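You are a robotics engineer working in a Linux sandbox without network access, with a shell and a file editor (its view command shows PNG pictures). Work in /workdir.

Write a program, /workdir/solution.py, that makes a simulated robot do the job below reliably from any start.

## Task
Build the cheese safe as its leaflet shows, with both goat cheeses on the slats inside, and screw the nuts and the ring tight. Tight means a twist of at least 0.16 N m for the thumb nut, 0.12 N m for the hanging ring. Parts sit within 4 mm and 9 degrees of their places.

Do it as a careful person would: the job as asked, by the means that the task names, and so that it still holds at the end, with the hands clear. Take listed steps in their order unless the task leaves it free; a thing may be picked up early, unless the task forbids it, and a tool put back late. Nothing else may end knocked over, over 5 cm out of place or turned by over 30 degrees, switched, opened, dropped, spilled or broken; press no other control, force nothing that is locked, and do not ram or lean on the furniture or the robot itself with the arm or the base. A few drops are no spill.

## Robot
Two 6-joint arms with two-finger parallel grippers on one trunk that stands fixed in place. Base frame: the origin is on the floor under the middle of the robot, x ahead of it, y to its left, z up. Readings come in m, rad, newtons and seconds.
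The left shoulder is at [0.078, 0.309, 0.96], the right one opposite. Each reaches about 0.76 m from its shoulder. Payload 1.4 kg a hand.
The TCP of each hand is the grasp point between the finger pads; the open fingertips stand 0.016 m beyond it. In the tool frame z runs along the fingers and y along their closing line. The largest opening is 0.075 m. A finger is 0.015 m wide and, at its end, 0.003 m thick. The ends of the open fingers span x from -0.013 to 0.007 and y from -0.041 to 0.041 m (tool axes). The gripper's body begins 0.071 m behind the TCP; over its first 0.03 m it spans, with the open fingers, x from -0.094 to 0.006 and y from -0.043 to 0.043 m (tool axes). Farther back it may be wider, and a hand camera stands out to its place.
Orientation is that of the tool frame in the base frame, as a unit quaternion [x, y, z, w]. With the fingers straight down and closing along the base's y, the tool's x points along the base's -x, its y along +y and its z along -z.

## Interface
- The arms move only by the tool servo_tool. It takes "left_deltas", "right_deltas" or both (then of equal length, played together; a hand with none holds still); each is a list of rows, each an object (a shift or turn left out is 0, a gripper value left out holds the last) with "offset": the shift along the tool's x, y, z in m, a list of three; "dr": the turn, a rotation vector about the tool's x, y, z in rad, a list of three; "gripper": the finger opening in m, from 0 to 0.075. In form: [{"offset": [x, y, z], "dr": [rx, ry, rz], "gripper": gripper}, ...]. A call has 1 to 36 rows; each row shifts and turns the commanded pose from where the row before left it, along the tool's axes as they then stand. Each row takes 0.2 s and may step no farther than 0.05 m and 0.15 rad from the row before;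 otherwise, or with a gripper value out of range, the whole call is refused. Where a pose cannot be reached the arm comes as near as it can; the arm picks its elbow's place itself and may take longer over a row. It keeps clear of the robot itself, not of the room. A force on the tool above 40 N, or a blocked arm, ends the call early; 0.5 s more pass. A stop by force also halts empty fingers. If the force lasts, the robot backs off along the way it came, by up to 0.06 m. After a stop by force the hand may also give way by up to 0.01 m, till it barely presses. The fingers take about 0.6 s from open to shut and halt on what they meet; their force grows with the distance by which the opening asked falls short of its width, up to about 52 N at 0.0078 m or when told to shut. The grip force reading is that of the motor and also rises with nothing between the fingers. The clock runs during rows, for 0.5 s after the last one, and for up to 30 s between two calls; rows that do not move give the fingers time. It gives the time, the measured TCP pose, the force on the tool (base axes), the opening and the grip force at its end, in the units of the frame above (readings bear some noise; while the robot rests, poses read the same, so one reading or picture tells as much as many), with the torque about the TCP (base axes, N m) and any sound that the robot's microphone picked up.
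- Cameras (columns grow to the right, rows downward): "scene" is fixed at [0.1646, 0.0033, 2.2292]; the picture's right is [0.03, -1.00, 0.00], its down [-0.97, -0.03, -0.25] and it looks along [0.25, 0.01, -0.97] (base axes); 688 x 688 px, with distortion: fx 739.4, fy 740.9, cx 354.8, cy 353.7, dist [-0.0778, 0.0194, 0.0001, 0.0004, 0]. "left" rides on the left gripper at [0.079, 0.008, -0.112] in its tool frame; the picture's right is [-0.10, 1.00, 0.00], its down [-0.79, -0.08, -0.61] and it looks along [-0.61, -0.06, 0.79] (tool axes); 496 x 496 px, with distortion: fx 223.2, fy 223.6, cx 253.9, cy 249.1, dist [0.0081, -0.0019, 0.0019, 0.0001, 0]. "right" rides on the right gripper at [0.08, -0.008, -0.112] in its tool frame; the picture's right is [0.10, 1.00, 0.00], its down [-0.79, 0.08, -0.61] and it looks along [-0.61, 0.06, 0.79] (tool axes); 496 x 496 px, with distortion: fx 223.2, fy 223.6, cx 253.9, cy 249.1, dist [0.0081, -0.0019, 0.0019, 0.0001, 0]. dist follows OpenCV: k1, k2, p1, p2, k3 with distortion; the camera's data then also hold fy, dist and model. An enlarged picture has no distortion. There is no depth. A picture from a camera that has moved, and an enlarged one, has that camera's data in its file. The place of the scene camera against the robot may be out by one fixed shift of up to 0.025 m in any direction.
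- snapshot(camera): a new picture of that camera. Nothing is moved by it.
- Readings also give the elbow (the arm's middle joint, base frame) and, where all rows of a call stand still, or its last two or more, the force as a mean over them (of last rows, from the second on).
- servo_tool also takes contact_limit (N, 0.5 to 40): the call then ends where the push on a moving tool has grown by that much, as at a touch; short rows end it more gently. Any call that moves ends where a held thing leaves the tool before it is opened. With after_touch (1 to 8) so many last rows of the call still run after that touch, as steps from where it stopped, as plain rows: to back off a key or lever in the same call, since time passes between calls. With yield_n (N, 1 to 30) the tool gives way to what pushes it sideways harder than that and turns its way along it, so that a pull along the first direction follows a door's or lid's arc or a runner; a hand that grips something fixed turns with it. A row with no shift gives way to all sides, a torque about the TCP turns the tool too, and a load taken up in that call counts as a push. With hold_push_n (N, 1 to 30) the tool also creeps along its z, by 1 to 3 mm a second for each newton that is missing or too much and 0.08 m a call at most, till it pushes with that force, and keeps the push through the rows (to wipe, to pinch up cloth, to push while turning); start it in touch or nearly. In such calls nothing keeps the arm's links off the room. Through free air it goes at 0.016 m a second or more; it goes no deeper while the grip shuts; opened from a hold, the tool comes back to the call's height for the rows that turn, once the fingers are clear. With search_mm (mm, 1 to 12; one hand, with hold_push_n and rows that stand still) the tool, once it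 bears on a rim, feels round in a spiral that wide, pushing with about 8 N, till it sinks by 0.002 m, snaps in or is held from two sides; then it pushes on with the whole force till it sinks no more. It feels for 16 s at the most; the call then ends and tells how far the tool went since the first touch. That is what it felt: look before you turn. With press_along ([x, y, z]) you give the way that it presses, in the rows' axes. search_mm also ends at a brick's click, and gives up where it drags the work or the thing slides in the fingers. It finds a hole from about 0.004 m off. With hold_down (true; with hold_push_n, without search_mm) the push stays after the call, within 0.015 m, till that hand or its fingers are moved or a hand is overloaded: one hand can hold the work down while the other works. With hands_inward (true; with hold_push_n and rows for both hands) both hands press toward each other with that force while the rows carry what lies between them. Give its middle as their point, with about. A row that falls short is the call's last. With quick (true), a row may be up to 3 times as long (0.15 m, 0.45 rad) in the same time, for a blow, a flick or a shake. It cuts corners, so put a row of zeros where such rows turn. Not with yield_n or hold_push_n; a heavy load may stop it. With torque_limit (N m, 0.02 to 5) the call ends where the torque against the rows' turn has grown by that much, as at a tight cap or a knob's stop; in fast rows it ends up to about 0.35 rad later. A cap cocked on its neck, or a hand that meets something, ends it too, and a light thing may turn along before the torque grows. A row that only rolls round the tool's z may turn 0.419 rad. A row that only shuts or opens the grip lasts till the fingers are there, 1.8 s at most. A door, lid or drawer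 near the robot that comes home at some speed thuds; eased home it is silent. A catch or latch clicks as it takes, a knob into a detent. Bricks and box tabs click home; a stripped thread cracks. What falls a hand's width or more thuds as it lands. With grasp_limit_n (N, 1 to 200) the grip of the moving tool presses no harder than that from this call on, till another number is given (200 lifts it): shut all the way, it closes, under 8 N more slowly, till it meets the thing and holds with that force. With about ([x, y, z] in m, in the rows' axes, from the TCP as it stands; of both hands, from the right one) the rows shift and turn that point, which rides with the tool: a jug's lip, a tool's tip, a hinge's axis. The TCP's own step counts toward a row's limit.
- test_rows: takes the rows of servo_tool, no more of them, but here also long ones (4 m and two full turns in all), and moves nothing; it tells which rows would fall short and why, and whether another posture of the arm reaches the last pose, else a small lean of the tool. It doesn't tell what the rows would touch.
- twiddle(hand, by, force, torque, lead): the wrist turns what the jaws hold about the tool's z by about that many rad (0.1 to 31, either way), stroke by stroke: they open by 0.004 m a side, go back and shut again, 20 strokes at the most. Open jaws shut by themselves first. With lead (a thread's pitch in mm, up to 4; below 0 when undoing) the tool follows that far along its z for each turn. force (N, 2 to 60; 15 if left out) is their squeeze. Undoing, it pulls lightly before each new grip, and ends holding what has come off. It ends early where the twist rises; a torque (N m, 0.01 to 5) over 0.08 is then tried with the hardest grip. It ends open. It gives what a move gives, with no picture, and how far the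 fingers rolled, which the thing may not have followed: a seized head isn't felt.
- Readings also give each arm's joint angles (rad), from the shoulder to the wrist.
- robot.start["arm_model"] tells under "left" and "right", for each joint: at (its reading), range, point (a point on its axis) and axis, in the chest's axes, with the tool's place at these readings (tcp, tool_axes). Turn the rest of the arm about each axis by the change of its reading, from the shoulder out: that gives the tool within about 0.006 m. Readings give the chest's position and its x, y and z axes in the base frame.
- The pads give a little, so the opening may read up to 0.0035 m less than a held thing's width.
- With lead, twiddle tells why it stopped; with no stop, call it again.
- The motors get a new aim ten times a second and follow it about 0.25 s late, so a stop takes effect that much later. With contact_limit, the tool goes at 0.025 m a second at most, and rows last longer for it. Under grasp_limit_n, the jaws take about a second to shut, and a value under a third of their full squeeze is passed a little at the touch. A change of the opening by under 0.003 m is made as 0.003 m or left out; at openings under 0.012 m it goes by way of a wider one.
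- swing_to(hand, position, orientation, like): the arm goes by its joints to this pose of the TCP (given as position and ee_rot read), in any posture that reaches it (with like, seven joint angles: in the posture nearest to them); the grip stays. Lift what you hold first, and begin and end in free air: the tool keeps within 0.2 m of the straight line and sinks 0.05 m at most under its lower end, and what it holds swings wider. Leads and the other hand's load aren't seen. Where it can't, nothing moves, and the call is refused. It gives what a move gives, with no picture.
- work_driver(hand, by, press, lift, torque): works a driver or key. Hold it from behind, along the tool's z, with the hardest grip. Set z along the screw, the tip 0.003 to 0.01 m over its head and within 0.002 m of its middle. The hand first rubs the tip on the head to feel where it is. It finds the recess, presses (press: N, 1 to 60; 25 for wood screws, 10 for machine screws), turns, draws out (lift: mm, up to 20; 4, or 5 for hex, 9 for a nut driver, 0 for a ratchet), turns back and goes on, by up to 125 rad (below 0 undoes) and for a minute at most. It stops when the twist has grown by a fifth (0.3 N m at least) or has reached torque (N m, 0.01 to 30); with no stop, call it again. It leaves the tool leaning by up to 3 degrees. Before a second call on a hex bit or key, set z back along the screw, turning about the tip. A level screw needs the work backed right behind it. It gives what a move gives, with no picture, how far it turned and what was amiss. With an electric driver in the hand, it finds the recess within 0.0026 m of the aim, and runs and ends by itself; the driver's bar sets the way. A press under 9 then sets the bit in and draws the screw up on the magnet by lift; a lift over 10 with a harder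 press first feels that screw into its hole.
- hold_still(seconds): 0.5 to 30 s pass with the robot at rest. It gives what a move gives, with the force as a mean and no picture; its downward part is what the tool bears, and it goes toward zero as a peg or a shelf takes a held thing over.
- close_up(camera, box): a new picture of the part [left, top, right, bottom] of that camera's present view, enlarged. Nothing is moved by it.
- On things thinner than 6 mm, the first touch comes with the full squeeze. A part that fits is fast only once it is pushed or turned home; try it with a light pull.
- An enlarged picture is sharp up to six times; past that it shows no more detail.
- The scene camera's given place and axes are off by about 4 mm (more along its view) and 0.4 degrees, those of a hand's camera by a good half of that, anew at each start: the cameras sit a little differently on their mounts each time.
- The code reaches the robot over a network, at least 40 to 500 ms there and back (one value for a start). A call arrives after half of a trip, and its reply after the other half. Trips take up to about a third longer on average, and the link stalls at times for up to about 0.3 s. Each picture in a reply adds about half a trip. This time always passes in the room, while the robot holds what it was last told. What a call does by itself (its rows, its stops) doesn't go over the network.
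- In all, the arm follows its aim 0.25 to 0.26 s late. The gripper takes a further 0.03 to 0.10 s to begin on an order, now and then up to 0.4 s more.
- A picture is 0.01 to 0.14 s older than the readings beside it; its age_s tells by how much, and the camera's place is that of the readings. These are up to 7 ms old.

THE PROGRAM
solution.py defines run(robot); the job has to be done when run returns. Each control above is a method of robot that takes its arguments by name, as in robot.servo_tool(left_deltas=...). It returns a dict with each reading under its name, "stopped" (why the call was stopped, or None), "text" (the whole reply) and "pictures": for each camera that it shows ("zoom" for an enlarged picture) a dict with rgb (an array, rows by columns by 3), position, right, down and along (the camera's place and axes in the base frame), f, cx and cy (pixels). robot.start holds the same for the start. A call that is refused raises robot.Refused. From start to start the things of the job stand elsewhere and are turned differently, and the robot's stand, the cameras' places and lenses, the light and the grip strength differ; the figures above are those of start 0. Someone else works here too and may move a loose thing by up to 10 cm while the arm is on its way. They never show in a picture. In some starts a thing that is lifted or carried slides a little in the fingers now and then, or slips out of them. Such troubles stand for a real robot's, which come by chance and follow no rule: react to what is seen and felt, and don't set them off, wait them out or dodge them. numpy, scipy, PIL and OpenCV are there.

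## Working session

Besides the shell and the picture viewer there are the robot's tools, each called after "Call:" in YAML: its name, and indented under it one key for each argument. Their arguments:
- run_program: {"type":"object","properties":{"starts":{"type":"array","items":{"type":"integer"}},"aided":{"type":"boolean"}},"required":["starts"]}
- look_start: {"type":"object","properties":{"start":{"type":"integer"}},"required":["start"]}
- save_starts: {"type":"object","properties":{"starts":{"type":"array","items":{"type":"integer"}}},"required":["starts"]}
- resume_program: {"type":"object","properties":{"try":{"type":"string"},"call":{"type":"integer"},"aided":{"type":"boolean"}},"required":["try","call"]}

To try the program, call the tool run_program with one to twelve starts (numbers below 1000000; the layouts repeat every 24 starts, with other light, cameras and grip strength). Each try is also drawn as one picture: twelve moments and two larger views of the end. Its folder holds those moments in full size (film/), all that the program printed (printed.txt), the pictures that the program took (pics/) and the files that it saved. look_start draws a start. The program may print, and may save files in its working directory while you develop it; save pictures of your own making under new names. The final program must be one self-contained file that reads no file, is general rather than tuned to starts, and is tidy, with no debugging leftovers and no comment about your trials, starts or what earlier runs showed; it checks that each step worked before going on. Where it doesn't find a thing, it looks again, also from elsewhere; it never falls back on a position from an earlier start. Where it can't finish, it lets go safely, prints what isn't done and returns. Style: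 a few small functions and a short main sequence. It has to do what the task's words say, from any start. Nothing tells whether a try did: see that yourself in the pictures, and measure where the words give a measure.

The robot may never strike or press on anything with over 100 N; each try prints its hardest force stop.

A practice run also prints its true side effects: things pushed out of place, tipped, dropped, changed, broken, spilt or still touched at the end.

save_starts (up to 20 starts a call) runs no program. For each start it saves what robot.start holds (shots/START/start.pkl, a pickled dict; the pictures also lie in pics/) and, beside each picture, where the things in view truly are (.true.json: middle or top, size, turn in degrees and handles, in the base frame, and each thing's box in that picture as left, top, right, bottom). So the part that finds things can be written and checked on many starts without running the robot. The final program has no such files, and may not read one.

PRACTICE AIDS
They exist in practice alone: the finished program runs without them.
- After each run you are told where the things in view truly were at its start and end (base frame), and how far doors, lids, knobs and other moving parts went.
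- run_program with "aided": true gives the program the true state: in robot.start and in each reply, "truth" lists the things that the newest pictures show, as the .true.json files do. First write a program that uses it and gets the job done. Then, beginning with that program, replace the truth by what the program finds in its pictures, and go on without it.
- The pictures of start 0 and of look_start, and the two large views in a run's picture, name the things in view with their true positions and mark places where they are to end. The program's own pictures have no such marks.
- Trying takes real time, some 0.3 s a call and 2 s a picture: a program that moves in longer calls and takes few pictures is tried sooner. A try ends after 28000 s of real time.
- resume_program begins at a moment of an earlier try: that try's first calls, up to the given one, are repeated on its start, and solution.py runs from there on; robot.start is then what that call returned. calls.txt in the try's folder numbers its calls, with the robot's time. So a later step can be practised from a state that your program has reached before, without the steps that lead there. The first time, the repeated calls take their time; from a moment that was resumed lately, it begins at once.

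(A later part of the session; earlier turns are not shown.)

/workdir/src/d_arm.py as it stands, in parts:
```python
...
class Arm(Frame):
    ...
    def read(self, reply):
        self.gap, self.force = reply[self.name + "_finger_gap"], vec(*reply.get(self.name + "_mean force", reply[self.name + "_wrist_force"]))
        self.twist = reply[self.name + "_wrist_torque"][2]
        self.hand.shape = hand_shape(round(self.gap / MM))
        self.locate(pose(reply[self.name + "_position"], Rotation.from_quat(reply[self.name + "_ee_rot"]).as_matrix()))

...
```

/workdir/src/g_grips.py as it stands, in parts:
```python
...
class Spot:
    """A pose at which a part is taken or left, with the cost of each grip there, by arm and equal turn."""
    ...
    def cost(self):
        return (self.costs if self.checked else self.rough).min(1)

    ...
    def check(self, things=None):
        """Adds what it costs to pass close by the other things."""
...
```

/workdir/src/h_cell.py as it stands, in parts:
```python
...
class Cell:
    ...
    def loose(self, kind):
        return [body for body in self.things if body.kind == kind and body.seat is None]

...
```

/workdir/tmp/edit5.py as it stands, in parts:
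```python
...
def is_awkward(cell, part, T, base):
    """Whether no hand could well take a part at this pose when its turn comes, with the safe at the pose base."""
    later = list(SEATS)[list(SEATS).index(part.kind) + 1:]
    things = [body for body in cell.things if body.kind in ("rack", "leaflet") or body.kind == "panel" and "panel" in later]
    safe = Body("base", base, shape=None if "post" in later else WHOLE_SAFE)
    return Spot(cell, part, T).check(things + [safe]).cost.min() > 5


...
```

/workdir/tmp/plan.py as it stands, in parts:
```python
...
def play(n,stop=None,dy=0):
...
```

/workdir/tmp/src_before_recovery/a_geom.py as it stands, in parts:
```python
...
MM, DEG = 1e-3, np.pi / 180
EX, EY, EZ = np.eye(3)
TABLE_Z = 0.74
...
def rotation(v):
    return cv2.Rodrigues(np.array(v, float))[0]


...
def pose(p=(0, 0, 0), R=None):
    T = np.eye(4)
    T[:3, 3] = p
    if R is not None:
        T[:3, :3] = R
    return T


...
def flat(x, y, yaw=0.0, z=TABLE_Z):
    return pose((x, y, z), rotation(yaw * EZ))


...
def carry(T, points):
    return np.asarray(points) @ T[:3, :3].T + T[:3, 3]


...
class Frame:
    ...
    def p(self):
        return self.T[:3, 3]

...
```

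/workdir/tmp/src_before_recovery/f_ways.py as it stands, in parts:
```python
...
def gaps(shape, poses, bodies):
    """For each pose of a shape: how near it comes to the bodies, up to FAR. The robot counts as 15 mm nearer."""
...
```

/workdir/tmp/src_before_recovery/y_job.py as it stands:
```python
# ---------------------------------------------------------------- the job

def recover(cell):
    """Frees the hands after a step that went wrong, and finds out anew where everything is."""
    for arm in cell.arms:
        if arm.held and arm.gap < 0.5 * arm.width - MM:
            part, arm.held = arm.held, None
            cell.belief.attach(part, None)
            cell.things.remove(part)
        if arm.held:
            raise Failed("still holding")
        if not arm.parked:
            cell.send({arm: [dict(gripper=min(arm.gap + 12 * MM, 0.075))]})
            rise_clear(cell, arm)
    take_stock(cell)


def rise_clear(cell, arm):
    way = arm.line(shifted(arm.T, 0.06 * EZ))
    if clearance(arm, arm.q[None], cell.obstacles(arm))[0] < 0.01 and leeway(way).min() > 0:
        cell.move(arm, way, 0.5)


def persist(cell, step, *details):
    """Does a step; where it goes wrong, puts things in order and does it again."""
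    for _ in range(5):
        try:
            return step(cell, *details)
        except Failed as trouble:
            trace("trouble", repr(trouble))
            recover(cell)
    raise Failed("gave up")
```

```bash
cd /workdir; cat src/l_screw.py src/m_fetch.py src/y_job.py src/z_main.py devhead.py
```

```text
# ---------------------------------------------------------------- screwing

LEAD = MM / (2 * np.pi)
HEADINGS = 48
# The width across which a part is turned, and the turn after which it can be taken in the same way again.
KNURL = dict(nut=(24 * MM, 1e-6), ring=(35.5 * MM, np.pi / 2))
# The twist at which a stroke ends (N m), and the squeeze under which the pads slip on a nut at about that twist (N).
TIGHT, SLIPPING_GRIP = 0.3, 40


def turning_room(cell, part, T):
    """The spot of a part on its thread, and by arm, heading and grip how far the tool can turn clockwise there."""
    spot = Spot(cell, part, T, 0.008, turns=yaws(HEADINGS))
    spot.check()
    free = spot.costs - spot.dislike < 2.2
    return spot, (np.cumprod([np.roll(free, k, 1) for k in range(HEADINGS)], 0).sum(0) - 1) * 2 * np.pi / HEADINGS


def seat_spot(cell, part, T):
    """The spot at a seat. On a thread, grips count for more the farther they can turn."""
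    if part.kind not in KNURL:
        return Spot(cell, part, T, ABOVE[part.kind])
    spot = Spot(cell, part, T, ABOVE[part.kind], turns=yaws(HEADINGS))
    spot.check()
    room = turning_room(cell, part, T)[1]
    spot.costs += 4 * np.exp(-room / 1.2) + np.where(room < 0.5, np.inf, 0)
    return spot


def axis_of(cell, part):
    return cell.base.T @ pose((inverse(cell.base.T) @ part.T)[:3, 3])


def swing(cell, arm, axis, tool, angle, speed=1.0, gap=None, **options):
    """Turns the tool clockwise about an upright axis, sinking as the thread does. Tells why it was stopped."""
    shares = np.linspace(0, 1, int(abs(angle) / (0.122 * speed)) + 2)[1:]
    tools = [shifted(turn(-share * angle * EZ, axis[:3, 3]) @ tool, -share * angle * LEAD * EZ) for share in shares]
    return cell.send({arm: [dict(gripper=gap)] * (gap is not None) + arm.rows(arm.posture(np.array(tools))) + [{}, {}]}, **options)


def plan_strokes(cell, part):
    """The arm, the first hold and the span of the longest stroke; an arm that is near has the advantage."""
    axis, (width, period) = axis_of(cell, part), KNURL[part.kind]
    spot, room = turning_room(cell, part, axis)
    near = np.array([np.linalg.norm(arm.p - part.p) < 0.07 for arm in cell.arms])[:, None, None]
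    worth = np.minimum(room, 3.6) + 0.01 * room - 0.6 * spot.dislike + 0.5 * near
    usable = np.isclose(spot.grips.widths, width) & (room > period + 0.3)
    if not usable.any():
        raise Failed(f"no room to turn the {part.kind}")
    number, heading, grip = np.unravel_index(np.where(usable, worth, -np.inf).argmax(), room.shape)
    arm, tool = cell.arms[number], spot.tools[heading, grip]
    trace("strokes", arm.name, room[number, heading, grip] / DEG, "pitch", np.arccos(min(1, -tool[2, 2])) / DEG)
    span = room[number, heading, grip]
    return SimpleNamespace(part=part, arm=arm, hold=inverse(axis) @ tool, span=span, period=period * (1 + (span > 2 * period + 0.05)),
                           gap=width + 13 * MM, done=None)


def reach_back(cell, plan):
    """Brings the open fingers round the part, as far back in the stroke as they can take it."""
    arm, part = plan.arm, plan.part

    def skip():
        closing = inverse(part.T) @ axis_of(cell, part) @ plan.hold
        return np.arctan2(-closing[0, 1], closing[1, 1]) % plan.period

    def look():
        cell.expect([arm.camera], [part, cell.base], carry(part.T, part.shape.middle + 0.035 * np.array(CORNERS)))

    def wanted():
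        return axis_of(cell, part) @ turn(-(done + wrap(skip() - done, plan.period)) * EZ) @ plan.hold

    done = skip()
    if plan.done is None:
        cell.make_room(arm, [axis_of(cell, part) @ turn(-share * plan.span * EZ) @ plan.hold for share in (0.3, 0.7, 1)])
        come_down(cell, arm, wanted, 0.6 * part.shape.high[2] + 0.016, plan.gap, look, spread(3, 3))
    elif swing(cell, arm, axis_of(cell, part), axis_of(cell, part) @ turn(-plan.done * EZ) @ plan.hold, done - plan.done, gap=plan.gap):
        raise Failed(f"the {arm.name} arm was stopped")
    cell.jostle(cell.base)
    line_up(cell, arm, wanted, look, spread(1.3, 3), 2)
    plan.done = done


def stroke(cell, plan, force, speed, most=np.inf, **options):
    """Grips the part and turns it by one stroke. Gives the angle, and whether the twist stopped it."""
    arm, part = plan.arm, plan.part
    reach_back(cell, plan)
    cell.send({arm: [dict(gripper=0.0)]}, grasp_limit_n=force)
    if arm.gap < 3 * MM:
        raise Failed(f"the fingers missed the {part.kind}")
    gap, before, axis, angle = arm.gap, arm.T, axis_of(cell, part), min(plan.span - plan.done, most)
    stopped = swing(cell, arm, axis, axis @ turn(-plan.done * EZ) @ plan.hold, angle, speed, **options)
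    angle += wrap(-yaw_of(arm.T @ inverse(before)) - angle + 1.5) - 1.5
    plan.done += angle
    note_turned(cell, arm, part, angle)
    trace("stroke", part.kind, force, angle / DEG, "twist", arm.twist, "height", height_of(part) * 1e3, "turns", part.turns, (stopped or "")[:30])
    return angle, bool(stopped) and arm.gap > gap - 4 * MM


def height_of(part):
    """How far a part on its thread stands over its seat."""
    return part.local[2, 3] - SEATS[part.kind][part.seat][2, 3]


def note_turned(cell, arm, part, angle):
    """Lets the part follow the stroke. A ring that is not held by its rim lies flat between the fingers."""
    part.turns += angle / (2 * np.pi)
    sink, slip = np.clip(height_of(part), 0, max(angle, 0) * LEAD), 0
    if part.kind == "ring" and arm.gap < 28 * MM:
        closing = (inverse(part.T) @ arm.T)[:2, 1]
        slip = wrap(np.arctan2(-closing[0], closing[1]) + angle, np.pi)
    cell.belief.relabel(part, pose(-sink * EZ, rotation((slip - angle) * EZ)))
    cell.belief.loosen(part, spread((0.15, 0.15, 0.4), (0.2, 0.2, 3)))


def start_thread(cell, arm, seat):
    """Sets the held part on its thread, gives it a first turn and lets it go."""
    part = arm.held
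    over, look = offer(cell, arm, seat)
    lower(cell, arm, over, look, 11 * MM, 5 * MM, True)
    tool = over(5 * MM) @ inverse(part.local)
    way = arm.posture(np.array([turn(-angle * EZ, over(0)[:3, 3]) @ tool for angle in np.arange(0, 3.6, 0.1)]))
    others = [body for body in cell.things if body is not part] + [cell.chest]
    free = (leeway(way) > 0.08) & (clearance(arm, way, others, arm.hand.shape) > MM)
    cell.make_room(arm, np.r_[[tool], arm.tool(way[free])])
    angle = 0.1 * max(np.cumprod(free).sum() - 1, 0)
    swing(cell, arm, over(0), tool, angle)
    trace("started", angle / DEG)
    let_go(cell, arm)
    cell.belief.put(part, over(6 * MM) @ turn(-angle * EZ), cell.base, spread((0.7, 0.7, 1), (1, 1, 4)))
    part.turns = angle / (2 * np.pi)


def screw_down(cell, part):
    """Runs a part down its thread with a light grip, then turns it with the hardest one till the twist stops it twice."""
    plan, stops, most = plan_strokes(cell, part), 0, part.turns + 9
    for _ in range(70):
        hard = stops or height_of(part) < 2.4 * MM or part.turns > 4.6
        angle, stopped = stroke(cell, plan, *((200, 0.6) if hard else (10, 1.0)), torque_limit=TIGHT)
        stops = (stops + 1 if angle < 12 * DEG else 1) if stopped else 0
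        part.tight = stops >= 2 and height_of(part) < 2.8 * MM
        if part.tight or stops > 4 or part.turns > most:
            break
    if part.tight and part.kind == "nut":
        stroke(cell, plan, SLIPPING_GRIP, 0.4, 30 * DEG)
    open_and_rise(cell, plan.arm, part)
    if not part.tight:
        raise Failed(f"the {part.kind} does not come tight")



# ---------------------------------------------------------------- fetching parts that are hard to get at

def is_awkward(cell, part, T, base):
    """Whether no hand could well take a part at this pose when its turn comes, with the safe at the pose base."""
    later = list(SEATS)[list(SEATS).index(part.kind) + 1:]
    things = [body for body in cell.things if body.kind in ("rack", "leaflet") or body.kind == "panel" and "panel" in later]
    safe = Body("base", base, shape=None if "post" in later else WHOLE_SAFE)
    return Spot(cell, part, T).check(things + [safe]).cost.min() > 5


def awkward_parts(cell, base):
    return [part for kind in SEATS if kind != "panel" for part in cell.loose(kind) if is_awkward(cell, part, part.T, base)]


def rough_leg(cell, post):
    """The carry of a standing post to a free place by a pinch at its very top, from any side."""
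    places = [carry(post.T, post.shape.middle), *free_places(cell, post)]
    source, *rests = [Spot(cell, post, flat(*place[:2]), 0.012, turns=yaws(48), pinches=grips("peg")) for place in places]
    chain, _ = cheapest_chain([source], [], rests)
    leg = chain and leg_between(cell, *chain, [])
    if leg:
        leg.width = 26 * MM
    return leg


def sweeps(cell, part, slat):
    """Spots at which a slat lies behind a part, ready to push it to where it can be taken; each with its push."""
    middle, corners = carry(part.T, part.shape.middle), carry(part.T, part.shape.corners)
    others, spots = [body for body in cell.things if body is not part and body is not slat], []
    for heading in np.arange(0, 360, 15) * DEG:
        way = rotation(heading * EZ) @ EX
        behind = ((middle - corners) @ way).max() + 13 * MM
        for length, offset in itertools.product((0.04, 0.07, 0.1), (-0.04, 0.04)):
            start, push, end = flat(*(middle - behind * way)[:2], heading + np.pi / 2, TABLE_Z + 3 * MM) @ pose(offset * EX), (length + 7 * MM) * way, shifted(part.T, length * way)
            spot, last = Spot(cell, slat, start, 0.025), Spot(cell, slat, shifted(start, push), 0.025)
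            if not np.isfinite((spot.rough + last.rough).min()) or end[0, 3] < cell.edge + 0.025:
                continue
            swept = [(shape, np.array([shifted(T, share * push) for share in np.linspace(0, 1, 8)])) for shape, T in ((slat.shape, start), (part.shape, part.T))]
            if min(gaps(shape, poses, others).min() for shape, poses in swept) > 4 * MM and not is_awkward(cell, part, end, cell.base.T):
                spot.check().costs += last.check().costs + 20 * length
                spot.push = push
                spots.append(spot)
    return spots


def rake(cell, part):
    """Pushes a part to where a hand can take it, with the side of a slat."""
    slats = [slat for slat in cell.loose("slat") if slat is not part]
    spots = sweeps(cell, part, slats[0]) if slats else []
    leg = spots and first_leg(cell, slats, spots)
    if not leg:
        raise Failed(f"no way to get at the {part.kind}")
    take(cell, leg)
    if leg.goal is None:
        return set_down(cell, leg.arm, leg.target)
    arm, slat, start = leg.arm, leg.part, inverse(part.T) @ leg.target
    look = functools.partial(cell.expect, [arm.camera, cell.scene], [slat, part])
    come_down(cell, arm, lambda: part.T @ start @ inverse(slat.local), 0.025, None, look, spread(2.5, 2))
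    cell.slide(arm, shifted(arm.T, spots[leg.goal].push), 0.2)
    cell.belief.put(part, shifted(part.T, spots[leg.goal].push * 0.9), None, on_table(8, 8))
    draw_back(cell, arm, 0.03)
    empty_hands(cell)
    take_stock(cell)


def fetch(cell, part):
    """Brings a part to a better place: by a proper grip, by a rough one, or with a rake."""
    leg = aside_leg(cell, part, cell.base.T)
    rough = leg is None and part.kind == "post" and abs(part.T[2, 2]) > 0.95
    leg = rough_leg(cell, part) if rough else leg
    if leg is None:
        return rake(cell, part)
    take(cell, leg)
    if rough:
        find_in_hand(cell, leg.arm)
    empty_hands(cell) if rough else set_down(cell, leg.arm, leg.target)


# ---------------------------------------------------------------- the job

def advance(cell, kind):
    """One step with a part of this kind: a carry to its seat or to a better place to take it from, or screwing it down."""
    if kind in KNURL and (started := [part for part in cell.safe if part.kind == kind and not part.tight]):
        return screw_down(cell, started[0])
    holder = next((arm for arm in cell.arms if arm.held), None)
    parts = [holder.held] if holder else cell.loose(kind)
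    if not parts:
        raise Failed(f"a {kind} is not found")
    ends = [seat_spot(cell, parts[0], cell.base.T @ SEATS[kind][k]) for k in open_seats(cell, kind) if parts[0].kind == kind]
    leg = held_leg(cell, holder, ends) if holder else first_leg(cell, parts, ends)
    if leg is None:
        raise Failed(f"no way to carry a {parts[0].kind}")
    seat = inverse(cell.base.T) @ leg.target
    if not holder:
        take(cell, leg)
    if leg.goal is None:
        return set_down(cell, leg.arm, leg.target)
    (start_thread if kind in KNURL else insert)(cell, leg.arm, seat)
    cell.expect([leg.arm.camera], [leg.part, cell.base], carry(leg.part.T, leg.part.shape.corners * 1.3))
    trace("seated", kind, difference(seat, leg.part.local) / spread(1, 1))
    if not note_seated(cell, leg.part):
        raise Failed(f"the {kind} is not in its seat")


def undone(cell):
    """The kinds of parts that are still to be fitted, in the leaflet's order."""
    done = [part.kind for part in cell.safe if part.tight or part.kind not in KNURL]
    return [kind for kind in SEATS if done.count(kind) < len(SEATS[kind])]


def find_in_hand(cell, arm):
    """Finds out how a part lies between the fingers."""
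    part, (_, closing, _) = arm.held, arm.T[:3, :3].T
    points = np.r_[carry(part.T, part.shape.corners * 1.3), arm.p + 0.03 * np.array(CORNERS)]
    views = [arm.camera.zoom(points, 0.6), cell.scene.zoom(points, 0.17)]
    guesses = [turn(angle * DEG * closing, arm.p) @ part.T for angle in (0, 15, -15, 35, -35)]
    if not cell.relocate(views, [part], guesses, spread((8, 0.5, 8), (2, 8, 2)), arm.T[:3, :3]):
        raise Failed(f"the {part.kind} is not seen in the hand")


def recover(cell):
    """Frees the hands after a step that went wrong, and finds out anew where everything is."""
    for arm in cell.arms:
        arm.mishaps, arm.errand = arm.mishaps + [arm.errand] * (arm.errand is not None), None
        if arm.has_lost:
            part, arm.held = arm.held, None
            cell.belief.attach(part, None)
            cell.things.remove(part)
        if arm.held:
            draw_back(cell, arm, lift_of(cell, arm.held))
            find_in_hand(cell, arm)
        elif clearance(arm, arm.q[None], cell.things + missing(cell))[0] < 0.015:
            cell.send({arm: [dict(gripper=min(arm.gap + 12 * MM, 0.075))]})
            draw_back(cell, arm, 0.05)
    take_stock(cell)


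def persist(cell, step):
    """Does a step; where it goes wrong, puts things in order and does it again."""
    for attempt in range(8):
        try:
            if attempt:
                recover(cell)
            step(cell)
            for arm in cell.arms:
                arm.errand = None
            return
        except (Failed, cell.robot.Refused) as trouble:
            trace("trouble", repr(trouble))
            reason = trouble
    raise Failed(reason)


def next_step(cell):
    for kind in undone(cell)[:1]:
        advance(cell, kind)

# ---------------------------------------------------------------- the job

def run(robot):
    cell = Cell(robot)
    first_survey(cell)
    bring_base(cell)
import pickle, time, os, sys, traceback
np.set_printoptions(precision=1, suppress=True, linewidth=170)
class Counted:
    def __init__(s, robot, n=0): s.r, s.n, s.t, s.truth = robot, n, 0, None; s.start, s.Refused = robot.start, robot.Refused
    def __getattr__(s, name):
        def call(**k):
            r = getattr(s.r, name)(**k); s.n += 1; s.t = r.get('time_s', s.t); s.last = r
            if r.get('truth'): s.truth = r['truth']
            return r
        return call
DEV = SimpleNamespace(robot=None, t0=time.time(), log=None, cell=None)
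def dev_overlay(view, bodies, allb):
    im = np.ascontiguousarray(view.rgb).copy()
    for b in bodies:
        if not len(b.shape.marks) or not in_view(view, b): continue
        n, pix, nor, s = visible_marks(view, b, allb)
        for u, nn in zip(pix, nor):
            t = np.array([nn[1], -nn[0]]) * 1.5
            cv2.line(im, tuple(int(v * 16) for v in u - t), tuple(int(v * 16) for v in u + t), (0, 255, 0), 1, cv2.LINE_AA, 4)
    return im
def dump_state(cell):
    fr = cell.belief.frames; num = lambda f: None if f is None else fr.index(f)
    return dict(P=cell.belief.P.copy(), edge=cell.edge, things=[num(b) for b in cell.things], kept=[b.T for b in cell.kept_free],
        frames=[dict(local=f.local, parent=num(f.parent), kind=getattr(f, 'kind', None), held=num(getattr(f, 'held', None)), nominal=getattr(f, 'nominal', None),
                     **{k: getattr(f, k) for k in ('seat', 'merit', 'grooves', 'white', 'errors', 'read_q', 'reading', 'aim', 'gap', 'width', 'force', 'tight', 'turns', 'mishaps') if hasattr(f, k)}) for f in fr])
def load_state(cell, st):
    B = cell.belief
    while len(B.frames) < len(st['frames']):
        cell.stock.append(B.add(Body('panel', np.eye(4)), spread(1, 1)))
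        for b in cell.stock:
            if b.kind == 'rack': b.shape = EMPTY_RACK
    fr = B.frames; get = lambda k: None if k is None else fr[k]
    B.P = st['P'].copy(); cell.floor.local = flat(st['edge'], 0); cell.things = [fr[k] for k in st['things']]
    cell.kept_free = [Body('room', T, shape=KEPT_FREE) for T in st['kept']]
    for f, d in zip(fr, st['frames']):
        vars(f).update({k: v for k, v in d.items() if k not in ('parent', 'held', 'kind', 'nominal')}); f.parent = get(d['parent'])
        if isinstance(f, Camera): f.nominal = d['nominal']
        if isinstance(f, Arm):
            f.held = get(d['held']); f.terms = f.error_terms(f.read_q); f.hand.shape = hand_shape(round(f.gap / MM)); f.nudge(0)
def trace(tag, *a):
    if DEV.robot is None: return
    n = DEV.robot.n
    if DEV.log is None: DEV.log = open('log.txt', 'w'); os.makedirs('dbg', exist_ok=True)
    def fmt(x): return '%.3g' % x if isinstance(x, (float, np.floating)) else str(x)
    if tag == 'sent':
        rows, r = a
        a = [f"{arm.name[0]}{len(o)} F{np.round(arm.force).astype(int)} g{arm.gap*1e3:.1f}" for arm, o in rows.items()] + [r['stopped'] or '']
        extra = [l for l in r['text'].split('\n') if 'sound' in l.lower() or 'hear' in l.lower() or 'micro' in l.lower()]
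        a += extra
    if tag == 'before':
        pickle.dump((dump_state(a[0]), [v.camera.name for v in a[1]], [a[0].belief.frames.index(b) for b in a[2]]), open(f'dbg/pre{n}.pkl', 'wb')); return
    if tag == 'look':
        cell, views, subjects, scores, widen = a; allb = cell.bodies()
        ims = [cv2.resize(dev_overlay(v, cell.things, allb), (496, 496), interpolation=cv2.INTER_AREA) for v in views]
        cv2.imwrite(f'dbg/{n:04d}{"w" * os.path.exists(f"dbg/{n:04d}.jpg")}.jpg', np.hstack(ims)[..., ::-1])
        a = ['+'.join(v.camera.name[0] for v in views)] + ['%s %.2f' % (b.kind, -1 if s is None else s) for b, s in zip(subjects, scores)][:8] + ['W'] * widen
    if tag == 'trouble':
        pickle.dump(dump_state(DEV.cell), open(f'dbg/trouble{n}.pkl', 'wb'))
    if tag == 'step':
        pickle.dump(dump_state(a[0]), open(f'dbg/step{n}.pkl', 'wb')); a = a[1:]
    line = '%d t%.0f r%.0f %s %s' % (n, DEV.robot.t, time.time() - DEV.t0, tag, ' '.join(map(fmt, a)))
    DEV.log.write(line + '\n'); DEV.log.flush()
    if tag in ('trouble', 'end'): print(line[:200])
```

```bash
cd /workdir; cat tmp/plan.py tmp/mock.py ed.py xlib.py rv.py dbg.sh; ls tmp | head -100; ls runs; cat runs/021_start27/printed.txt; grep -E "step|trouble" runs/021_start27/log.txt | cut -c1-120
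```

```text
exec(open('/workdir/tmp/mock.py').read())
def rr(p): return min(np.hypot(p[0]-.06,abs(p[1])-.3),9)
def land(leg):
    part=leg.part; part.local=flat(*leg.target[:2,3],yaw_of(leg.target)) if part.kind=='ring' and leg.goal is None and tilt_of(leg.target)<.6 else leg.target
def play(n,stop=None,dy=0):
    cell=mock(n); out=[]; t0=time.time()
    goal=shifted(work_place(cell),(0,dy,0)); cell.kept_free=[Body("room", shifted(goal, 0.1 * EX), shape=KEPT_FREE)]
    out.append('base %.2f,%.2f->%.2f,%.2f miss%s'%(*cell.base.p[:2],*goal[:2,3],[b.kind for b in missing(cell)]))
    if np.abs(difference(cell.base.T, goal) / spread(12, 10)).max() > 1:
        while parts:=in_the_way(cell,goal):
            for part in parts:
                leg=aside_leg(cell,part,goal)
                if leg: land(leg); out.append('aside:'+part.kind[0]); break
            else: out.append('STUCK aside '+parts[0].kind); cell.things.remove(parts[0])
        try: rod_holds(cell,goal)
        except Failed: out.append('NOHOLD')
        cell.base.local=goal
    if stop=='fetch': return cell
    for part in awkward_parts(cell,cell.base.T):
        tag='fetch %s %.2f,%.2f:'%(part.kind,*part.p[:2])
        leg=aside_leg(cell,part,cell.base.T)
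        if leg: land(leg); out.append(tag+'grip%.1f'%leg.cost); continue
        leg=rough_leg(cell,part) if part.kind=='post' else None
        if leg: land(leg); out.append(tag+'rough%.1f'%leg.cost); continue
        for _ in range(3):
            slats=[s for s in cell.loose('slat') if s is not part]; spots=sweeps(cell,part,slats[0]); leg=spots and first_leg(cell,slats,spots)
            if not leg: out.append(tag+'NONE(%d)'%len(spots)); break
            if leg.goal is None: land(leg); tag+='-'; continue
            part.local=shifted(part.T,spots[leg.goal].push*.9); out.append(tag+'rake%.1f %s'%(leg.cost,(spots[leg.goal].push*1e3).round())); break
    if stop=='slat': print(n,'%.0fs'%(time.time()-t0),*out,flush=True)
    for kind in SEATS:
        if kind==stop: return cell
        s=''
        for _ in range(12):
            if not cell.loose(kind): break
            nums=open_seats(cell,kind)
            leg=first_leg(cell,cell.loose(kind),[seat_spot(cell,cell.loose(kind)[0],cell.base.T@SEATS[kind][k]) for k in nums])
            if leg is None:
                b=cell.loose(kind)[0]; s+=' [FAIL '+' '.join('%.2f,%.2f r%.2f'%(*b.p[:2],rr(b.p)) for b in cell.loose(kind))+'] '
                if stop=='fail': return cell
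                b.local,b.seat=cell.base.T@SEATS[kind][nums[0]],nums[0]; continue
            land(leg)
            s+='-' if leg.goal is None else '%d'%min(leg.cost,9) if leg.cost<10 else '!'
            if leg.goal is not None: leg.part.seat=nums[leg.goal]
        out.append(kind[:2]+':'+s)
    print(n,'%.0fs'%(time.time()-t0),*out,flush=True)
if __name__=='__main__':
    stop=os.environ.get('STOP')
    for a in sys.argv[1:]: play(int(a.split(':')[0]),stop,float((a+':0').split(':')[1]))
exec(open('/workdir/dev.py').read())
def mock(n):
    cell=Cell(SimpleNamespace(start=pickle.load(open(f'/workdir/shots/{n}/start.pkl','rb'))))
    L=pickle.load(open(f'/workdir/tmp/lay{n}.pkl','rb')); off=L[-1][1]*MM*(1,1,0); cell.floor.local=flat(L[-2][1]-off[0],0)
    for k,T in L[:-2]:
        b=next(b for b in cell.stock if b.kind==k and b not in cell.things); b.local=shifted(T,-off); cell.things.append(b)
    cell.unpack_rack(); cell.floor.local=flat(cell.base.p[0]-.25,0)
    for a in cell.arms: a.read_q=a.park; a.terms=a.error_terms(a.park); a.nudge(0)
    return cell
def sub(f,a,b,n=1):
    f='/workdir/src/'+f if '/' not in f else f
    s=open(f).read(); assert s.count(a)>=1,(f,a); assert n==0 or s.count(a)==n,(f,a,s.count(a)); open(f,'w').write(s.replace(a,b))
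def redef(f,name,new):
    """replace top-level def/class `name`"""
    import ast
    f='/workdir/src/'+f; s=open(f).read(); L=s.split('\n'); nodes=ast.parse(s).body
    for part in name.split('.'):
        node=[n for n in nodes if getattr(n,'name',None)==part][0]; nodes=node.body
    a=min([node.lineno]+[d.lineno for d in node.decorator_list])-1
    open(f,'w').write('\n'.join(L[:a]+new.strip('\n').split('\n')+L[node.end_lineno:]))
def tell(tag, part, arm):
    t = DEV.robot.truth or []
    t = t['things'] if isinstance(t, dict) else t
    near = [x for x in t if np.linalg.norm(vec(*x['centre'])[:2] - part.p[:2]) < 0.02 and ('nut' in x['name'] or 'ring' in x['name'])]
    roof = [x for x in t if 'roof' in x['name']]
    trace(tag, (inverse(DEV.cell.base.T) @ part.T)[:3, 3] * 1e3, 'base', DEV.cell.base.p * 1e3, [{k: v for k, v in x.items() if k not in ('box', 'name', 'size')} for x in near], [(x['centre'], x['yaw']) for x in roof])
def resumed(robot, n, run):
    import glob
    run = glob.glob(f'/workdir/runs/{run}*')[0]
    start = run + '/start.pkl' if os.path.exists(run + '/start.pkl') else f'/workdir/shots/{int(run.split("start")[1]) % 24}/start.pkl'
    DEV.robot = robot = Counted(robot, n); robot.start = pickle.load(open(start, 'rb')); pickle.dump(robot.start, open('start.pkl', 'wb'))
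    cell = DEV.cell = Cell(robot); load_state(cell, pickle.load(open(glob.glob(f'{run}/dbg/step{n}.pkl') and f'{run}/dbg/step{n}.pkl' or f'{run}/dbg/trouble{n}.pkl', 'rb')))
    cell.send({arm: [{}] for arm in cell.arms}); return cell
# offline access to a run: exec(open('/workdir/rv.py').read()); cell,views,subjects=reopen(run,n)
exec(open('/workdir/dev.py').read()); _t=trace; exec(open('/workdir/devhead.py').read()); trace=_t
def new_cell(run): return Cell(SimpleNamespace(start=pickle.load(open(run+'/start.pkl' if os.path.exists(run+'/start.pkl') else f'/workdir/shots/{int(run.split("start")[1])%24}/start.pkl','rb'))))
def picfile(run,n):
    run=run if run.startswith('/') else f'/workdir/runs/{run}'
    calls=[int(l.split()[0]) for l in open(f'{run}/calls.txt') if 'close_up' in l]
    pics=sorted(glob.glob(f'{run}/pics/*_zoom.png'),key=lambda f:int(os.path.basename(f).split('_')[0]))
    return dict(zip(calls[::-1],pics[::-1]))[n]
def reopen(run,n):
    run=glob.glob(f'/workdir/runs/{run}')[0]; cell=new_cell(run)
    if os.path.exists(f'{run}/dbg/pre{n}.pkl'):
        st,names,subs=pickle.load(open(f'{run}/dbg/pre{n}.pkl','rb')); load_state(cell,st)
        cams={c.name:c for c in [cell.scene]+[a.camera for a in cell.arms]}
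        views=[View(loadpic(picfile(run,n-len(names)+1+k)),cams[c]) for k,c in enumerate(names)]
        return cell,views,[cell.belief.frames[k] for k in subs]
    load_state(cell,pickle.load(open(f'{run}/dbg/step{n}.pkl','rb'))); return cell,None,None
#!/bin/bash
# dbg.sh run cols n1 n2 ... -> tmp/a.png from overlay jpgs
cd /workdir; python3 - "$@" <<'P'
import sys,cv2,numpy as np,glob
run,cols=sys.argv[1],int(sys.argv[2]); T=[]
for n in sys.argv[3:]:
    r=run
    if ':' in n: r,n=n.split(':')
    im=cv2.imread(f'runs/{r}/dbg/{int(n.rstrip("w")):04d}{"w"*n.endswith("w")}.jpg')
    for k in range(im.shape[1]//496):
        t=im[:,k*496:k*496+496].copy(); cv2.putText(t,n,(5,22),0,.7,(0,255,255),2); T.append(t)
T+=[T[0]*0]*(-len(T)%cols)
cv2.imwrite('tmp/a.png',np.vstack([np.hstack(T[i:i+cols]) for i in range(0,len(T),cols)]))
P
a.png
arm.py
b.png
b_shapes_param.py
c.png
calib.py
col.py
e.py
edit1.py
edit2.py
edit3.py
edit4.py
edit5.py
f1.py
f2.py
f3.py
f4.py
f5.py
f6.py
f7.py
f8.py
fix0.pkl
fix1.pkl
lay0.pkl
lay0.png
lay1.pkl
lay1.png
lay10.pkl
lay10.png
lay11.pkl
lay11.png
lay12.pkl
lay12.png
lay13.pkl
lay13.png
lay14.pkl
lay14.png
lay15.pkl
lay15.png
lay16.pkl
lay16.png
lay17.pkl
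lay17.png
lay18.pkl
lay18.png
lay19.pkl
lay19.png
lay2.pkl
lay2.png
lay20.pkl
lay20.png
lay21.pkl
lay21.png
lay22.pkl
lay22.png
lay23.pkl
lay23.png
lay3.pkl
lay3.png
lay4.pkl
lay4.png
lay5.pkl
lay5.png
lay6.pkl
lay6.png
lay7.pkl
lay7.png
lay8.pkl
lay8.png
lay9.pkl
lay9.png
m0.png
m1.png
m2.png
m3.png
m4.png
m5.png
mock.py
o.txt
o0.png
o1.png
o1.txt
o2.txt
p1.txt
p2.txt
plan.py
prof
src_before_recovery
survey.py
t1.py
t10.py
t11.py
t12.py
t13.py
t14.py
t15.py
t2.py
t3.py
t9.py
003_start0
004_start0
005_start0
006_start0
007_start0
008_start0
009_start0
009_start1
009_start10
009_start11
009_start2
009_start3
009_start4
009_start5
009_start6
009_start7
009_start8
009_start9
010_start12
010_start13
010_start14
010_start15
010_start16
010_start17
010_start18
010_start19
010_start20
010_start21
010_start22
010_start23
011_start2
011_start4
011_start8
012_start2
012_start4
013_start13
013_start2
013_start4
013_start8
014_start13
014_start2
014_start4
014_start8
015_start8
016_start8
017_start8
018_start8
019_start8
020_start8
021_start26
021_start27
021_start29
021_start30
106 t214 r163 trouble Failed('the right arm was stopped: stopped in row 5 (right hand): the held thing left the tool; the commanded pose is now the measured one')
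107 t216 r164 trouble Failed('the cheese has slipped out')
1138 t2669 r1904 trouble Failed('the right arm does not reach that far')
1223 t2963 r2103 end DONE
95 t190 r152 step surveyed ['ring']
106 t214 r163 trouble Failed('the right arm was stopped: stopped in row 5 (right hand): the held thing left the tool; th
107 t216 r164 trouble Failed('the cheese has slipped out')
186 t364 r266 step base [ 439.2 -105.6  740.1]
214 t414 r298 step slat
234 t461 r326 step slat
254 t504 r352 step slat
268 t533 r367 step slat
289 t574 r395 step slat
310 t623 r423 step cheese
334 t661 r449 step cheese
372 t730 r498 step post
413 t804 r557 step post
447 t863 r605 step post
461 t896 r633 step post
491 t962 r683 step post
519 t1010 r722 step panel
548 t1071 r765 step panel
581 t1138 r814 step panel
606 t1186 r850 step panel
644 t1256 r898 step roof
673 t1329 r951 step nut
752 t1583 r1150 step nut
782 t1646 r1197 step nut
890 t1944 r1405 step nut
919 t2004 r1457 step nut
992 t2250 r1629 step nut
1019 t2311 r1673 step nut
1095 t2563 r1828 step nut
1109 t2601 r1849 step ring
1138 t2669 r1902 step ring
1138 t2669 r1904 trouble Failed('the right arm does not reach that far')
1222 t2957 r2101 step ring
```

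```bash
cd /workdir; export OMP_NUM_THREADS=1 OPENBLAS_NUM_THREADS=1; (STOP=slat timeout 500 python3 tmp/plan.py 9:0.1 9:0.2 > tmp/o1.txt 2>&1 &) ; STOP=slat timeout 500 python3 tmp/plan.py 9 9:-0.1; sleep 5; cat tmp/o1.txt; python3 - <<'E'
import pickle,numpy as np
np.set_printoptions(precision=3,suppress=True)
L=pickle.load(open('/workdir/tmp/lay9.pkl','rb'))
for k,T in L[:-2]: print(k,T[:3,3])
print(L[-2:])
E
```

```text
9 3s base 0.57,-0.10->0.42,-0.10 miss['nut'] aside:n fetch nut 0.77,-0.11:NONE(0)
9 4s base 0.57,-0.10->0.42,-0.20 miss['nut'] aside:c aside:n aside:r fetch nut 0.77,-0.11:NONE(0)
9 4s base 0.57,-0.10->0.42,0.00 miss['nut'] aside:c aside:p aside:r aside:n aside:n fetch nut 0.77,-0.11:NONE(0)
9 4s base 0.57,-0.10->0.42,0.10 miss['nut'] aside:s aside:c aside:p aside:n aside:n STUCK aside roof fetch nut 0.77,-0.11:NONE(0)
roof [0.636 0.189 0.74 ]
base [ 0.556 -0.088  0.74 ]
rack [ 0.607 -0.358  0.74 ]
leaflet [ 0.904 -0.038  0.731]
post [ 0.489 -0.512  0.74 ]
post [ 0.488 -0.358  0.74 ]
post [ 0.441 -0.425  0.74 ]
post [0.479 0.047 0.74 ]
cheese [ 0.513 -0.234  0.74 ]
cheese [0.471 0.132 0.74 ]
slat [0.403 0.407 0.74 ]
slat [0.499 0.341 0.74 ]
slat [0.43  0.207 0.74 ]
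slat [0.435 0.252 0.74 ]
nut [ 0.381 -0.016  0.74 ]
nut [ 0.758 -0.099  0.74 ]
nut [0.373 0.035 0.74 ]
ring [ 0.379 -0.271  0.756]
[('edge', np.float64(0.2540000000000001)), ('off', array([-14.864,  11.963,   0.008]))]
```

View /workdir/tmp/lay9.png

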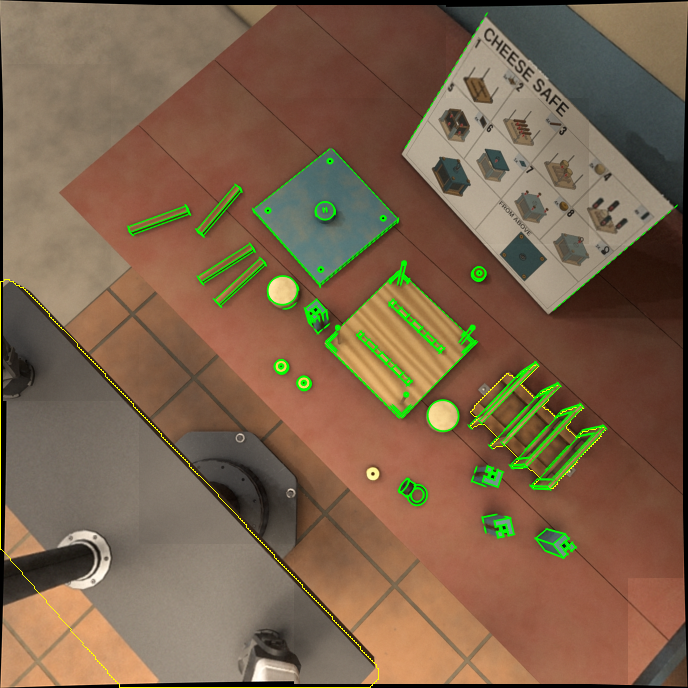

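```bash
cd /workdir; export OMP_NUM_THREADS=1 OPENBLAS_NUM_THREADS=1; cat > tmp/t16.py <<'E'
__name__='x'; exec(open('/workdir/tmp/plan.py').read())
cell=play(9,'fetch')
nut=max(cell.loose('nut'),key=lambda b:b.p[0]); print(nut.p, cell.loose('rack')[0].p)
for x in np.arange(.78,.6,-.02):
    print('%.2f'%x,' '.join('%5.1f/%d'%(Spot(cell,nut,flat(x,y)).check().cost.min(),is_awkward(cell,nut,flat(x,y),cell.base.T)) for y in np.arange(0.05,-.25,-.03)))
slat=cell.loose('slat')[0]
part=nut
middle, corners = carry(part.T, part.shape.middle), carry(part.T, part.shape.corners)
others=[body for body in cell.things if body is not part and body is not slat]
for heading in np.arange(90, 285, 15) * DEG:
    way = rotation(heading * EZ) @ EX
    behind = ((middle - corners) @ way).max() + 13 * MM
    for offset in (-.04,.04):
        start=flat(*(middle - behind * way)[:2], heading + np.pi / 2, TABLE_Z + 3 * MM) @ pose(offset * EX)
        s=Spot(cell, slat, start, 0.025); r=s.rough.min()
        print(round(heading/DEG),offset,r,s.check().cost.min(),gaps(slat.shape,start[None],others))
E
python3 tmp/t16.py
```

```text
[ 0.7724 -0.1105  0.7402] [ 0.6217 -0.3702  0.7401]
0.78   inf/1   inf/1   inf/1   inf/1   inf/1   inf/1   inf/1   inf/1   inf/1   inf/1
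0.76   inf/1   inf/1   inf/1   inf/1   inf/1   inf/1   inf/1   inf/1   inf/1   3.5/1
0.74   inf/1   inf/1   inf/1   inf/1   inf/1   inf/1   inf/1   2.7/1   2.0/1   1.9/1
0.72   inf/0   inf/1   inf/1   inf/1   inf/1   inf/1   4.0/1   2.0/1   2.9/0   2.4/0
0.70   3.7/0   inf/0   2.8/1   2.0/1   2.0/1   2.2/1   2.5/1   1.8/1   1.6/0   1.7/0
0.68   3.0/0   2.5/0   1.8/0   2.0/1   1.8/1   1.6/1   1.5/1   1.5/0   1.5/0   1.4/0
0.66   2.2/0   1.8/0   1.8/0   1.7/0   1.5/1   1.5/1   1.4/0   1.4/0   1.4/0   1.4/0
0.64   1.5/0   1.8/0   1.5/0   1.5/0   1.4/1   1.4/0   1.4/0   1.4/0   1.3/0   1.3/0
0.62   1.4/0   1.4/0   1.5/0   1.4/0   1.4/0   1.3/0   1.3/0   1.3/0   1.2/0   1.2/0
0.60   1.3/0   1.4/0   1.4/0   1.3/0   1.3/0   1.2/0   1.2/0   1.2/0   1.2/0   1.1/0
90 -0.04 inf inf [-0.0015]
90 0.04 1.454228623413633 2.4807046152761694 [0.03]
105 -0.04 inf inf [-0.0013]
105 0.04 1.488740409208194 2.737767190700565 [0.03]
120 -0.04 inf inf [-0.0026]
120 0.04 1.6669136335766015 1.7269001391841838 [0.0239]
135 -0.04 inf inf [-0.0026]
135 0.04 inf inf [0.0227]
150 -0.04 inf inf [0.008]
150 0.04 inf inf [0.0235]
165 -0.04 inf inf [0.0151]
165 0.04 inf inf [0.0277]
180 -0.04 inf inf [0.0286]
180 0.04 inf inf [0.0218]
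195 -0.04 inf inf [0.025]
195 0.04 inf inf [0.0112]
210 -0.04 inf inf [0.0248]
210 0.04 inf inf [0.0012]
225 -0.04 inf inf [0.026]
225 0.04 inf inf [-0.0015]
240 -0.04 inf inf [0.03]
240 0.04 inf inf [-0.0026]
255 -0.04 inf inf [0.03]
255 0.04 inf inf [-0.001]
270 -0.04 1.6581580553522666 2.8312784861518474 [0.03]
270 0.04 inf inf [-0.0012]
```

```bash
cd /workdir; grep -nE "confirm|find|surveyed" runs/021_start27/log.txt | cut -c1-100 | awk '{printf "%s | ", $0} END{print ""}' | sed 's/[0-9]*:[0-9]* t[0-9]* r[0-9]* //g' | cut -c1-2500; for s in 26 29 30; do echo; echo $s; grep -E "confirm|find|surveyed" runs/021_start$s/log.txt | cut -d' ' -f4- | tr '\n' '|' | cut -c1-1500; done; cat tmp/t2.py tmp/survey.py
```

```text
confirm roof 1.71 1 | find roof 0.86 | confirm base 1.54 2 | find base 0.68 | confirm rack 1.62 1 | find rack 0.61 | confirm leaflet 1.62 1 | find leaflet 0.55 | confirm post 1.77 1 | find post 0.68 | confirm post 1.71 1 | find post 0.64 | confirm post 1.84 1 | find post 0.64 | confirm post 1.8 1 | find post 0.63 | confirm cheese 1.77 1 | find cheese 0.66 | confirm cheese 1.8 1 | find cheese 0.65 | confirm slat 1.61 1 | find slat 0.61 | confirm slat 1.7 1 | find slat 0.57 | confirm slat 1.58 1 | find slat 0.57 | confirm slat 1.52 1 | find slat 0.49 | confirm nut 1.54 1 | find nut 0.67 | confirm nut 1.55 1 | find nut 0.63 | confirm nut 1.47 1 | find nut 0.6 | confirm nut 1.57 1 | find nut 0.59 | confirm ring 1.03 2 | find ring 0.37 | confirm ring 0.93 2 | find ring 0.36 | confirm ring 0.95 2 | find ring 0.36 | confirm ring 0.75 1 | find ring 0.27 | confirm ring 0.66 1 | find ring 0.25 | confirm ring 0.67 1 | find ring 0.25 | confirm ring 0.59 1 | find ring 0.23 | confirm ring 0.48 1 | find ring 0.22 | confirm ring 0 1 | find ring 0.38 | confirm ring 0.32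 1 | find ring 0.36 | confirm ring 0 1 | find ring 0.34 | confirm ring 0.91 2 | find ring 0.31 | confirm ring 0.85 2 | find ring 0.3 | confirm ring 0.62 1 | find ring 0.28 | confirm ring 1.02 2 | find ring 0.33 | confirm ring 0.76 2 | find ring 0.33 | confirm ring 1.03 2 | find ring 0.33 | confirm ring 0.7 1 | find ring 0.32 | confirm ring 0.81 2 | find ring 0.29 | confirm ring 0.65 1 | find ring 0.28 | confirm ring 0.44 1 | find ring 0.27 | confirm ring 0.48 1 | find ring 0.26 | confirm ring 0.52 1 | find ring 0.25 | confirm ring 0.5 1 | find ring 0.33 | confirm ring 0.45 1 | find ring 0.31 | confirm ring 0.45 1 | find ring 0.27 | confirm ring 0.72 1 | find ring 0.36 | confirm ring 0.5 1 | find ring 0.33 | confirm ring 0 1 | find ring 0.27 | confirm ring 0.94 2 | find ring 0.38 | confirm ring 0.59 1 | find ring 0.35 | confirm ring 1 2 | find ring 0.34 | confirm ring 0.17 1 | find ring 0.3 | confirm ring 0.09 1 | find ring 0.26 | confirm ring 0.27 1 | find ring 0.25 | confirm ring 0.92 2 | find ring 0.33 | confirm ring 1.02 2 | find ring 0.31 | confirm ring 0.73 1 | find ring 0.31 | confirm ring 0.72 1 | find ring 0.36 | confirm ring 0.59 1 | find ring 0.3 | confirm ring 0.86 2 | find ring 0.3 | step surveyed ['ring'] | confirm cheese 1.78 1 | find cheese 0.66 | confirm ring 1.74 1 | find ring 0.45 | 

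26
confirm roof 1.72 1|find roof 0.78|confirm base 1.61 2|find base 0.66|confirm rack 1.72 1|find rack 0.62|confirm leaflet 1.66 1|find leaflet 0.53|confirm post 1.82 1|find post 0.62|confirm post 1.76 1|find post 0.62|confirm post 1.83 1|find post 0.56|confirm post 1.82 1|find post 0.54|confirm cheese 1.75 1|find cheese 0.66|confirm cheese 1.68 1|find cheese 0.47|confirm slat 1.82 1|find slat 0.56|confirm slat 1.83 1|find slat 0.54|confirm slat 1.73 1|find slat 0.53|confirm slat 1.74 1|find slat 0.5|confirm nut 1.53 1|find nut 0.72|confirm nut 1.51 1|find nut 0.65|confirm nut 1.47 1|find nut 0.58|confirm nut 1.62 1|find nut 0.39|confirm ring 1.25 2|find ring 0.4|step surveyed []|confirm cheese 1.58 1|find cheese 0.63|

29
confirm roof 1.75 1|find roof 0.83|confirm base 1.55 2|find base 0.62|confirm rack 1.58 1|find rack 0.67|confirm leaflet 1.63 1|find leaflet 0.47|confirm post 1.84 1|find post 0.66|confirm post 1.85 1|find post 0.65|confirm post 1.87 1|find post 0.64|confirm cheese 1.65 1|find cheese 0.68|confirm cheese 1.72 1|find cheese 0.65|confirm slat 1.63 1|find slat 0.64|confirm slat 1.72 1|find slat 0.61|confirm slat 1.61 1|find slat 0.59|confirm slat 1.59 1|find slat 0.55|confirm nut 1.66 1|find nut 0.67|confirm nut 1.63 1|find nut 0.65|confirm nut 1.46 1|find nut 0.61|confirm nut 1.5 1|find nut 0.61|confirm post 1.87 1|find post 0.52|confirm ring 1.81 1|find ring 0.49|step surveyed []|

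30
confirm roof 1.73 1|find roof 0.74|confirm base 1.6 2|find base 0.63|confirm rack 1.63 1|find rack 0.6|confirm leaflet 1.59 1|find leaflet 0.5|confirm post 1.71 1|find post 0.64|confirm post 1.8 1|find post 0.61|confirm post 1.7 1|find post 0.58|confirm post 1.83 1|find post 0.54|confirm cheese 1.68 1|find cheese 0.57|confirm cheese 1.7 1|find cheese 0.56|confirm slat 1.73 1|find slat 0.61|confirm slat 1.7 1|find slat 0.57|confirm slat 1.73 1|find slat 0.55|confirm slat 1.63 1|find slat 0.53|confirm nut 1.66 1|find nut 0.74|confirm nut 1.6 1|find nut 0.71|confirm nut 1.49 1|find nut 0.65|confirm nut 1.66 1|find nut 0.64|confirm ring 1.38 1|find ring 0.28|step surveyed []|confirm cheese 1.69 1|find cheese 0.54|confirm nut 1.56 1|find nut 0.6|confirm nut 1.6 1|find nut 0.64|
exec(open('tmp/survey.py').read().split("if __name__")[0])
for n in map(int,sys.argv[1:]):
    rb,cell,parts,v,dt=survey(n)
    tb=truth_bodies(json.load(open(f'shots/{n}/pics/000_scene.true.json'))['things'])
    d=np.array([min([b.p-t.p for b in cell.things if b.kind==t.kind] or [np.ones(3)],key=np.linalg.norm) for t in tb if t.kind!='panel'])*1e3
    m=np.median(d,0)
    print(n,'%.0fs'%dt,rb.n,'off',m.round(0),'worst %.0f'%np.abs(d-m).max(),'missing',[b.kind for b in parts if b not in cell.things],' '.join(f'{a[1][:2]}{int(b[2]*100)}/{int(a[2]*100)}' for a,b in zip(TRACE[::2],TRACE[1::2]) if a[2]<1.25),flush=True)
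    pickle.dump([(b.kind,b.T) for b in cell.things]+[('edge',cell.edge),('off',m)],open(f'tmp/lay{n}.pkl','wb'))
    Image.fromarray(overlay(v,cell.things,None,1,cell.bodies(),True)).save(f'tmp/lay{n}.png')
exec(open('/workdir/dev.py').read())
class Replay:
    """scene close-ups made from the stored tiles"""
    def __init__(s,n):
        s.dir=glob.glob(f'runs/0{"09" if n<12 else "10"}_start{n}')[0]; s.log=pickle.load(open(s.dir+'/log.pkl','rb'))
        s.start=pickle.load(open(f'shots/{n}/start.pkl','rb')); s.n=0
        s.raw=loadpic(s.dir+'/pics/003_scene.png'); s.tiles=[loadpic(f'{s.dir}/pics/{k:03d}_zoom.png') for k in range(4,10)]
    def close_up(s,camera,box):
        s.n+=1; cam=s.cam; raw=View(s.raw,cam); K=np.array([[box[0],box[1]],[box[2],box[3]]],float)
        d=raw.rays(K)@raw.T[:3,:3]; xy=d[:,:2]/d[:,2:]; f=688/np.ptp(xy,axis=0).max(); c=344-xy.mean(0)*f
        p=dict(s.raw,f=f,fy=f,cx=c[0],cy=c[1],dist=None); v=View(p,cam)
        px=np.stack(np.meshgrid(np.arange(688.),np.arange(688.)),-1); P=v.T[:3,3]+v.rays(px)
        out=cv2.remap(s.raw['rgb'],raw.project(P).reshape(688,688,2).astype(np.float32),None,cv2.INTER_CUBIC)
        for t in s.tiles:
            tv=View(t,cam); u=tv.project(P).reshape(688,688,2); m=tv.inside(u,2)
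            if not m.any(): continue
            src=cv2.GaussianBlur(t['rgb'],(0,0),0.35*t['f']/f) if t['f']>f*1.2 else t['rgb']
            out[m]=cv2.remap(src,u.astype(np.float32),None,cv2.INTER_CUBIC)[m]
        p['rgb']=out; return dict(pictures=dict(zoom=p))
def survey(n):
    rb=Replay(n); cell=SimpleNamespace(belief=Belief(),things=[]); B=cell.belief
    cell.arms=[Arm(rb,h,B) for h in('left','right')]; cell.scene=rb.cam=B.add(Camera(rb,'scene'),spread(15,0.35))
    for a in cell.arms: a.read(rb.log[2][2])
    chest=Body('robot',np.eye(4),shape=CHEST)
    floor=Body('room',flat(0,0),shape=FLOOR)
    cell.bodies=lambda: cell.things+[chest,floor]+[b for a in cell.arms for b in a.links+[a.hand]]
    parts=[B.add(Body(k,np.eye(4)),spread(1,1)) for k,c in dict(leaflet=1,roof=1,base=1,rack=1,post=4,cheese=2,slat=4,nut=4,ring=1).items() for _ in range(c)]
    v=cell.scene.zoom([(x,y,TABLE_Z) for x in(0.2,0.95) for y in(-0.68,0.6)]); cell.scene.white=table_white(v,cell.bodies())
    cell.edge=table_edge(v,cell.bodies()); floor.local=flat(cell.edge,0); TRACE.clear(); t0=time.time(); find(cell,v,parts)
    return rb,cell,parts,v,time.time()-t0
if __name__=='__main__':
  ims=[]
  for n in map(int,sys.argv[1:]):
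    rb,cell,parts,v,dt=survey(n)
    print(n,'%.0fs'%dt,rb.n,'edge %.3f'%(table_edge(v,cell.bodies())-parts[2].p[0]),'dz %.0f'%((cell.scene.p-cell.scene.nominal[:3,3])[2]*1e3),'missing',[b.kind for b in parts if b not in cell.things],' '.join(f'{k[:2]}{int(a*100)}/{int(b*100)}' for _,k,a,b in TRACE))
    ims.append(overlay(v,cell.things,None,1,cell.bodies(),True))
  sheet(ims[:4],'tmp/a.png',2,688)
```

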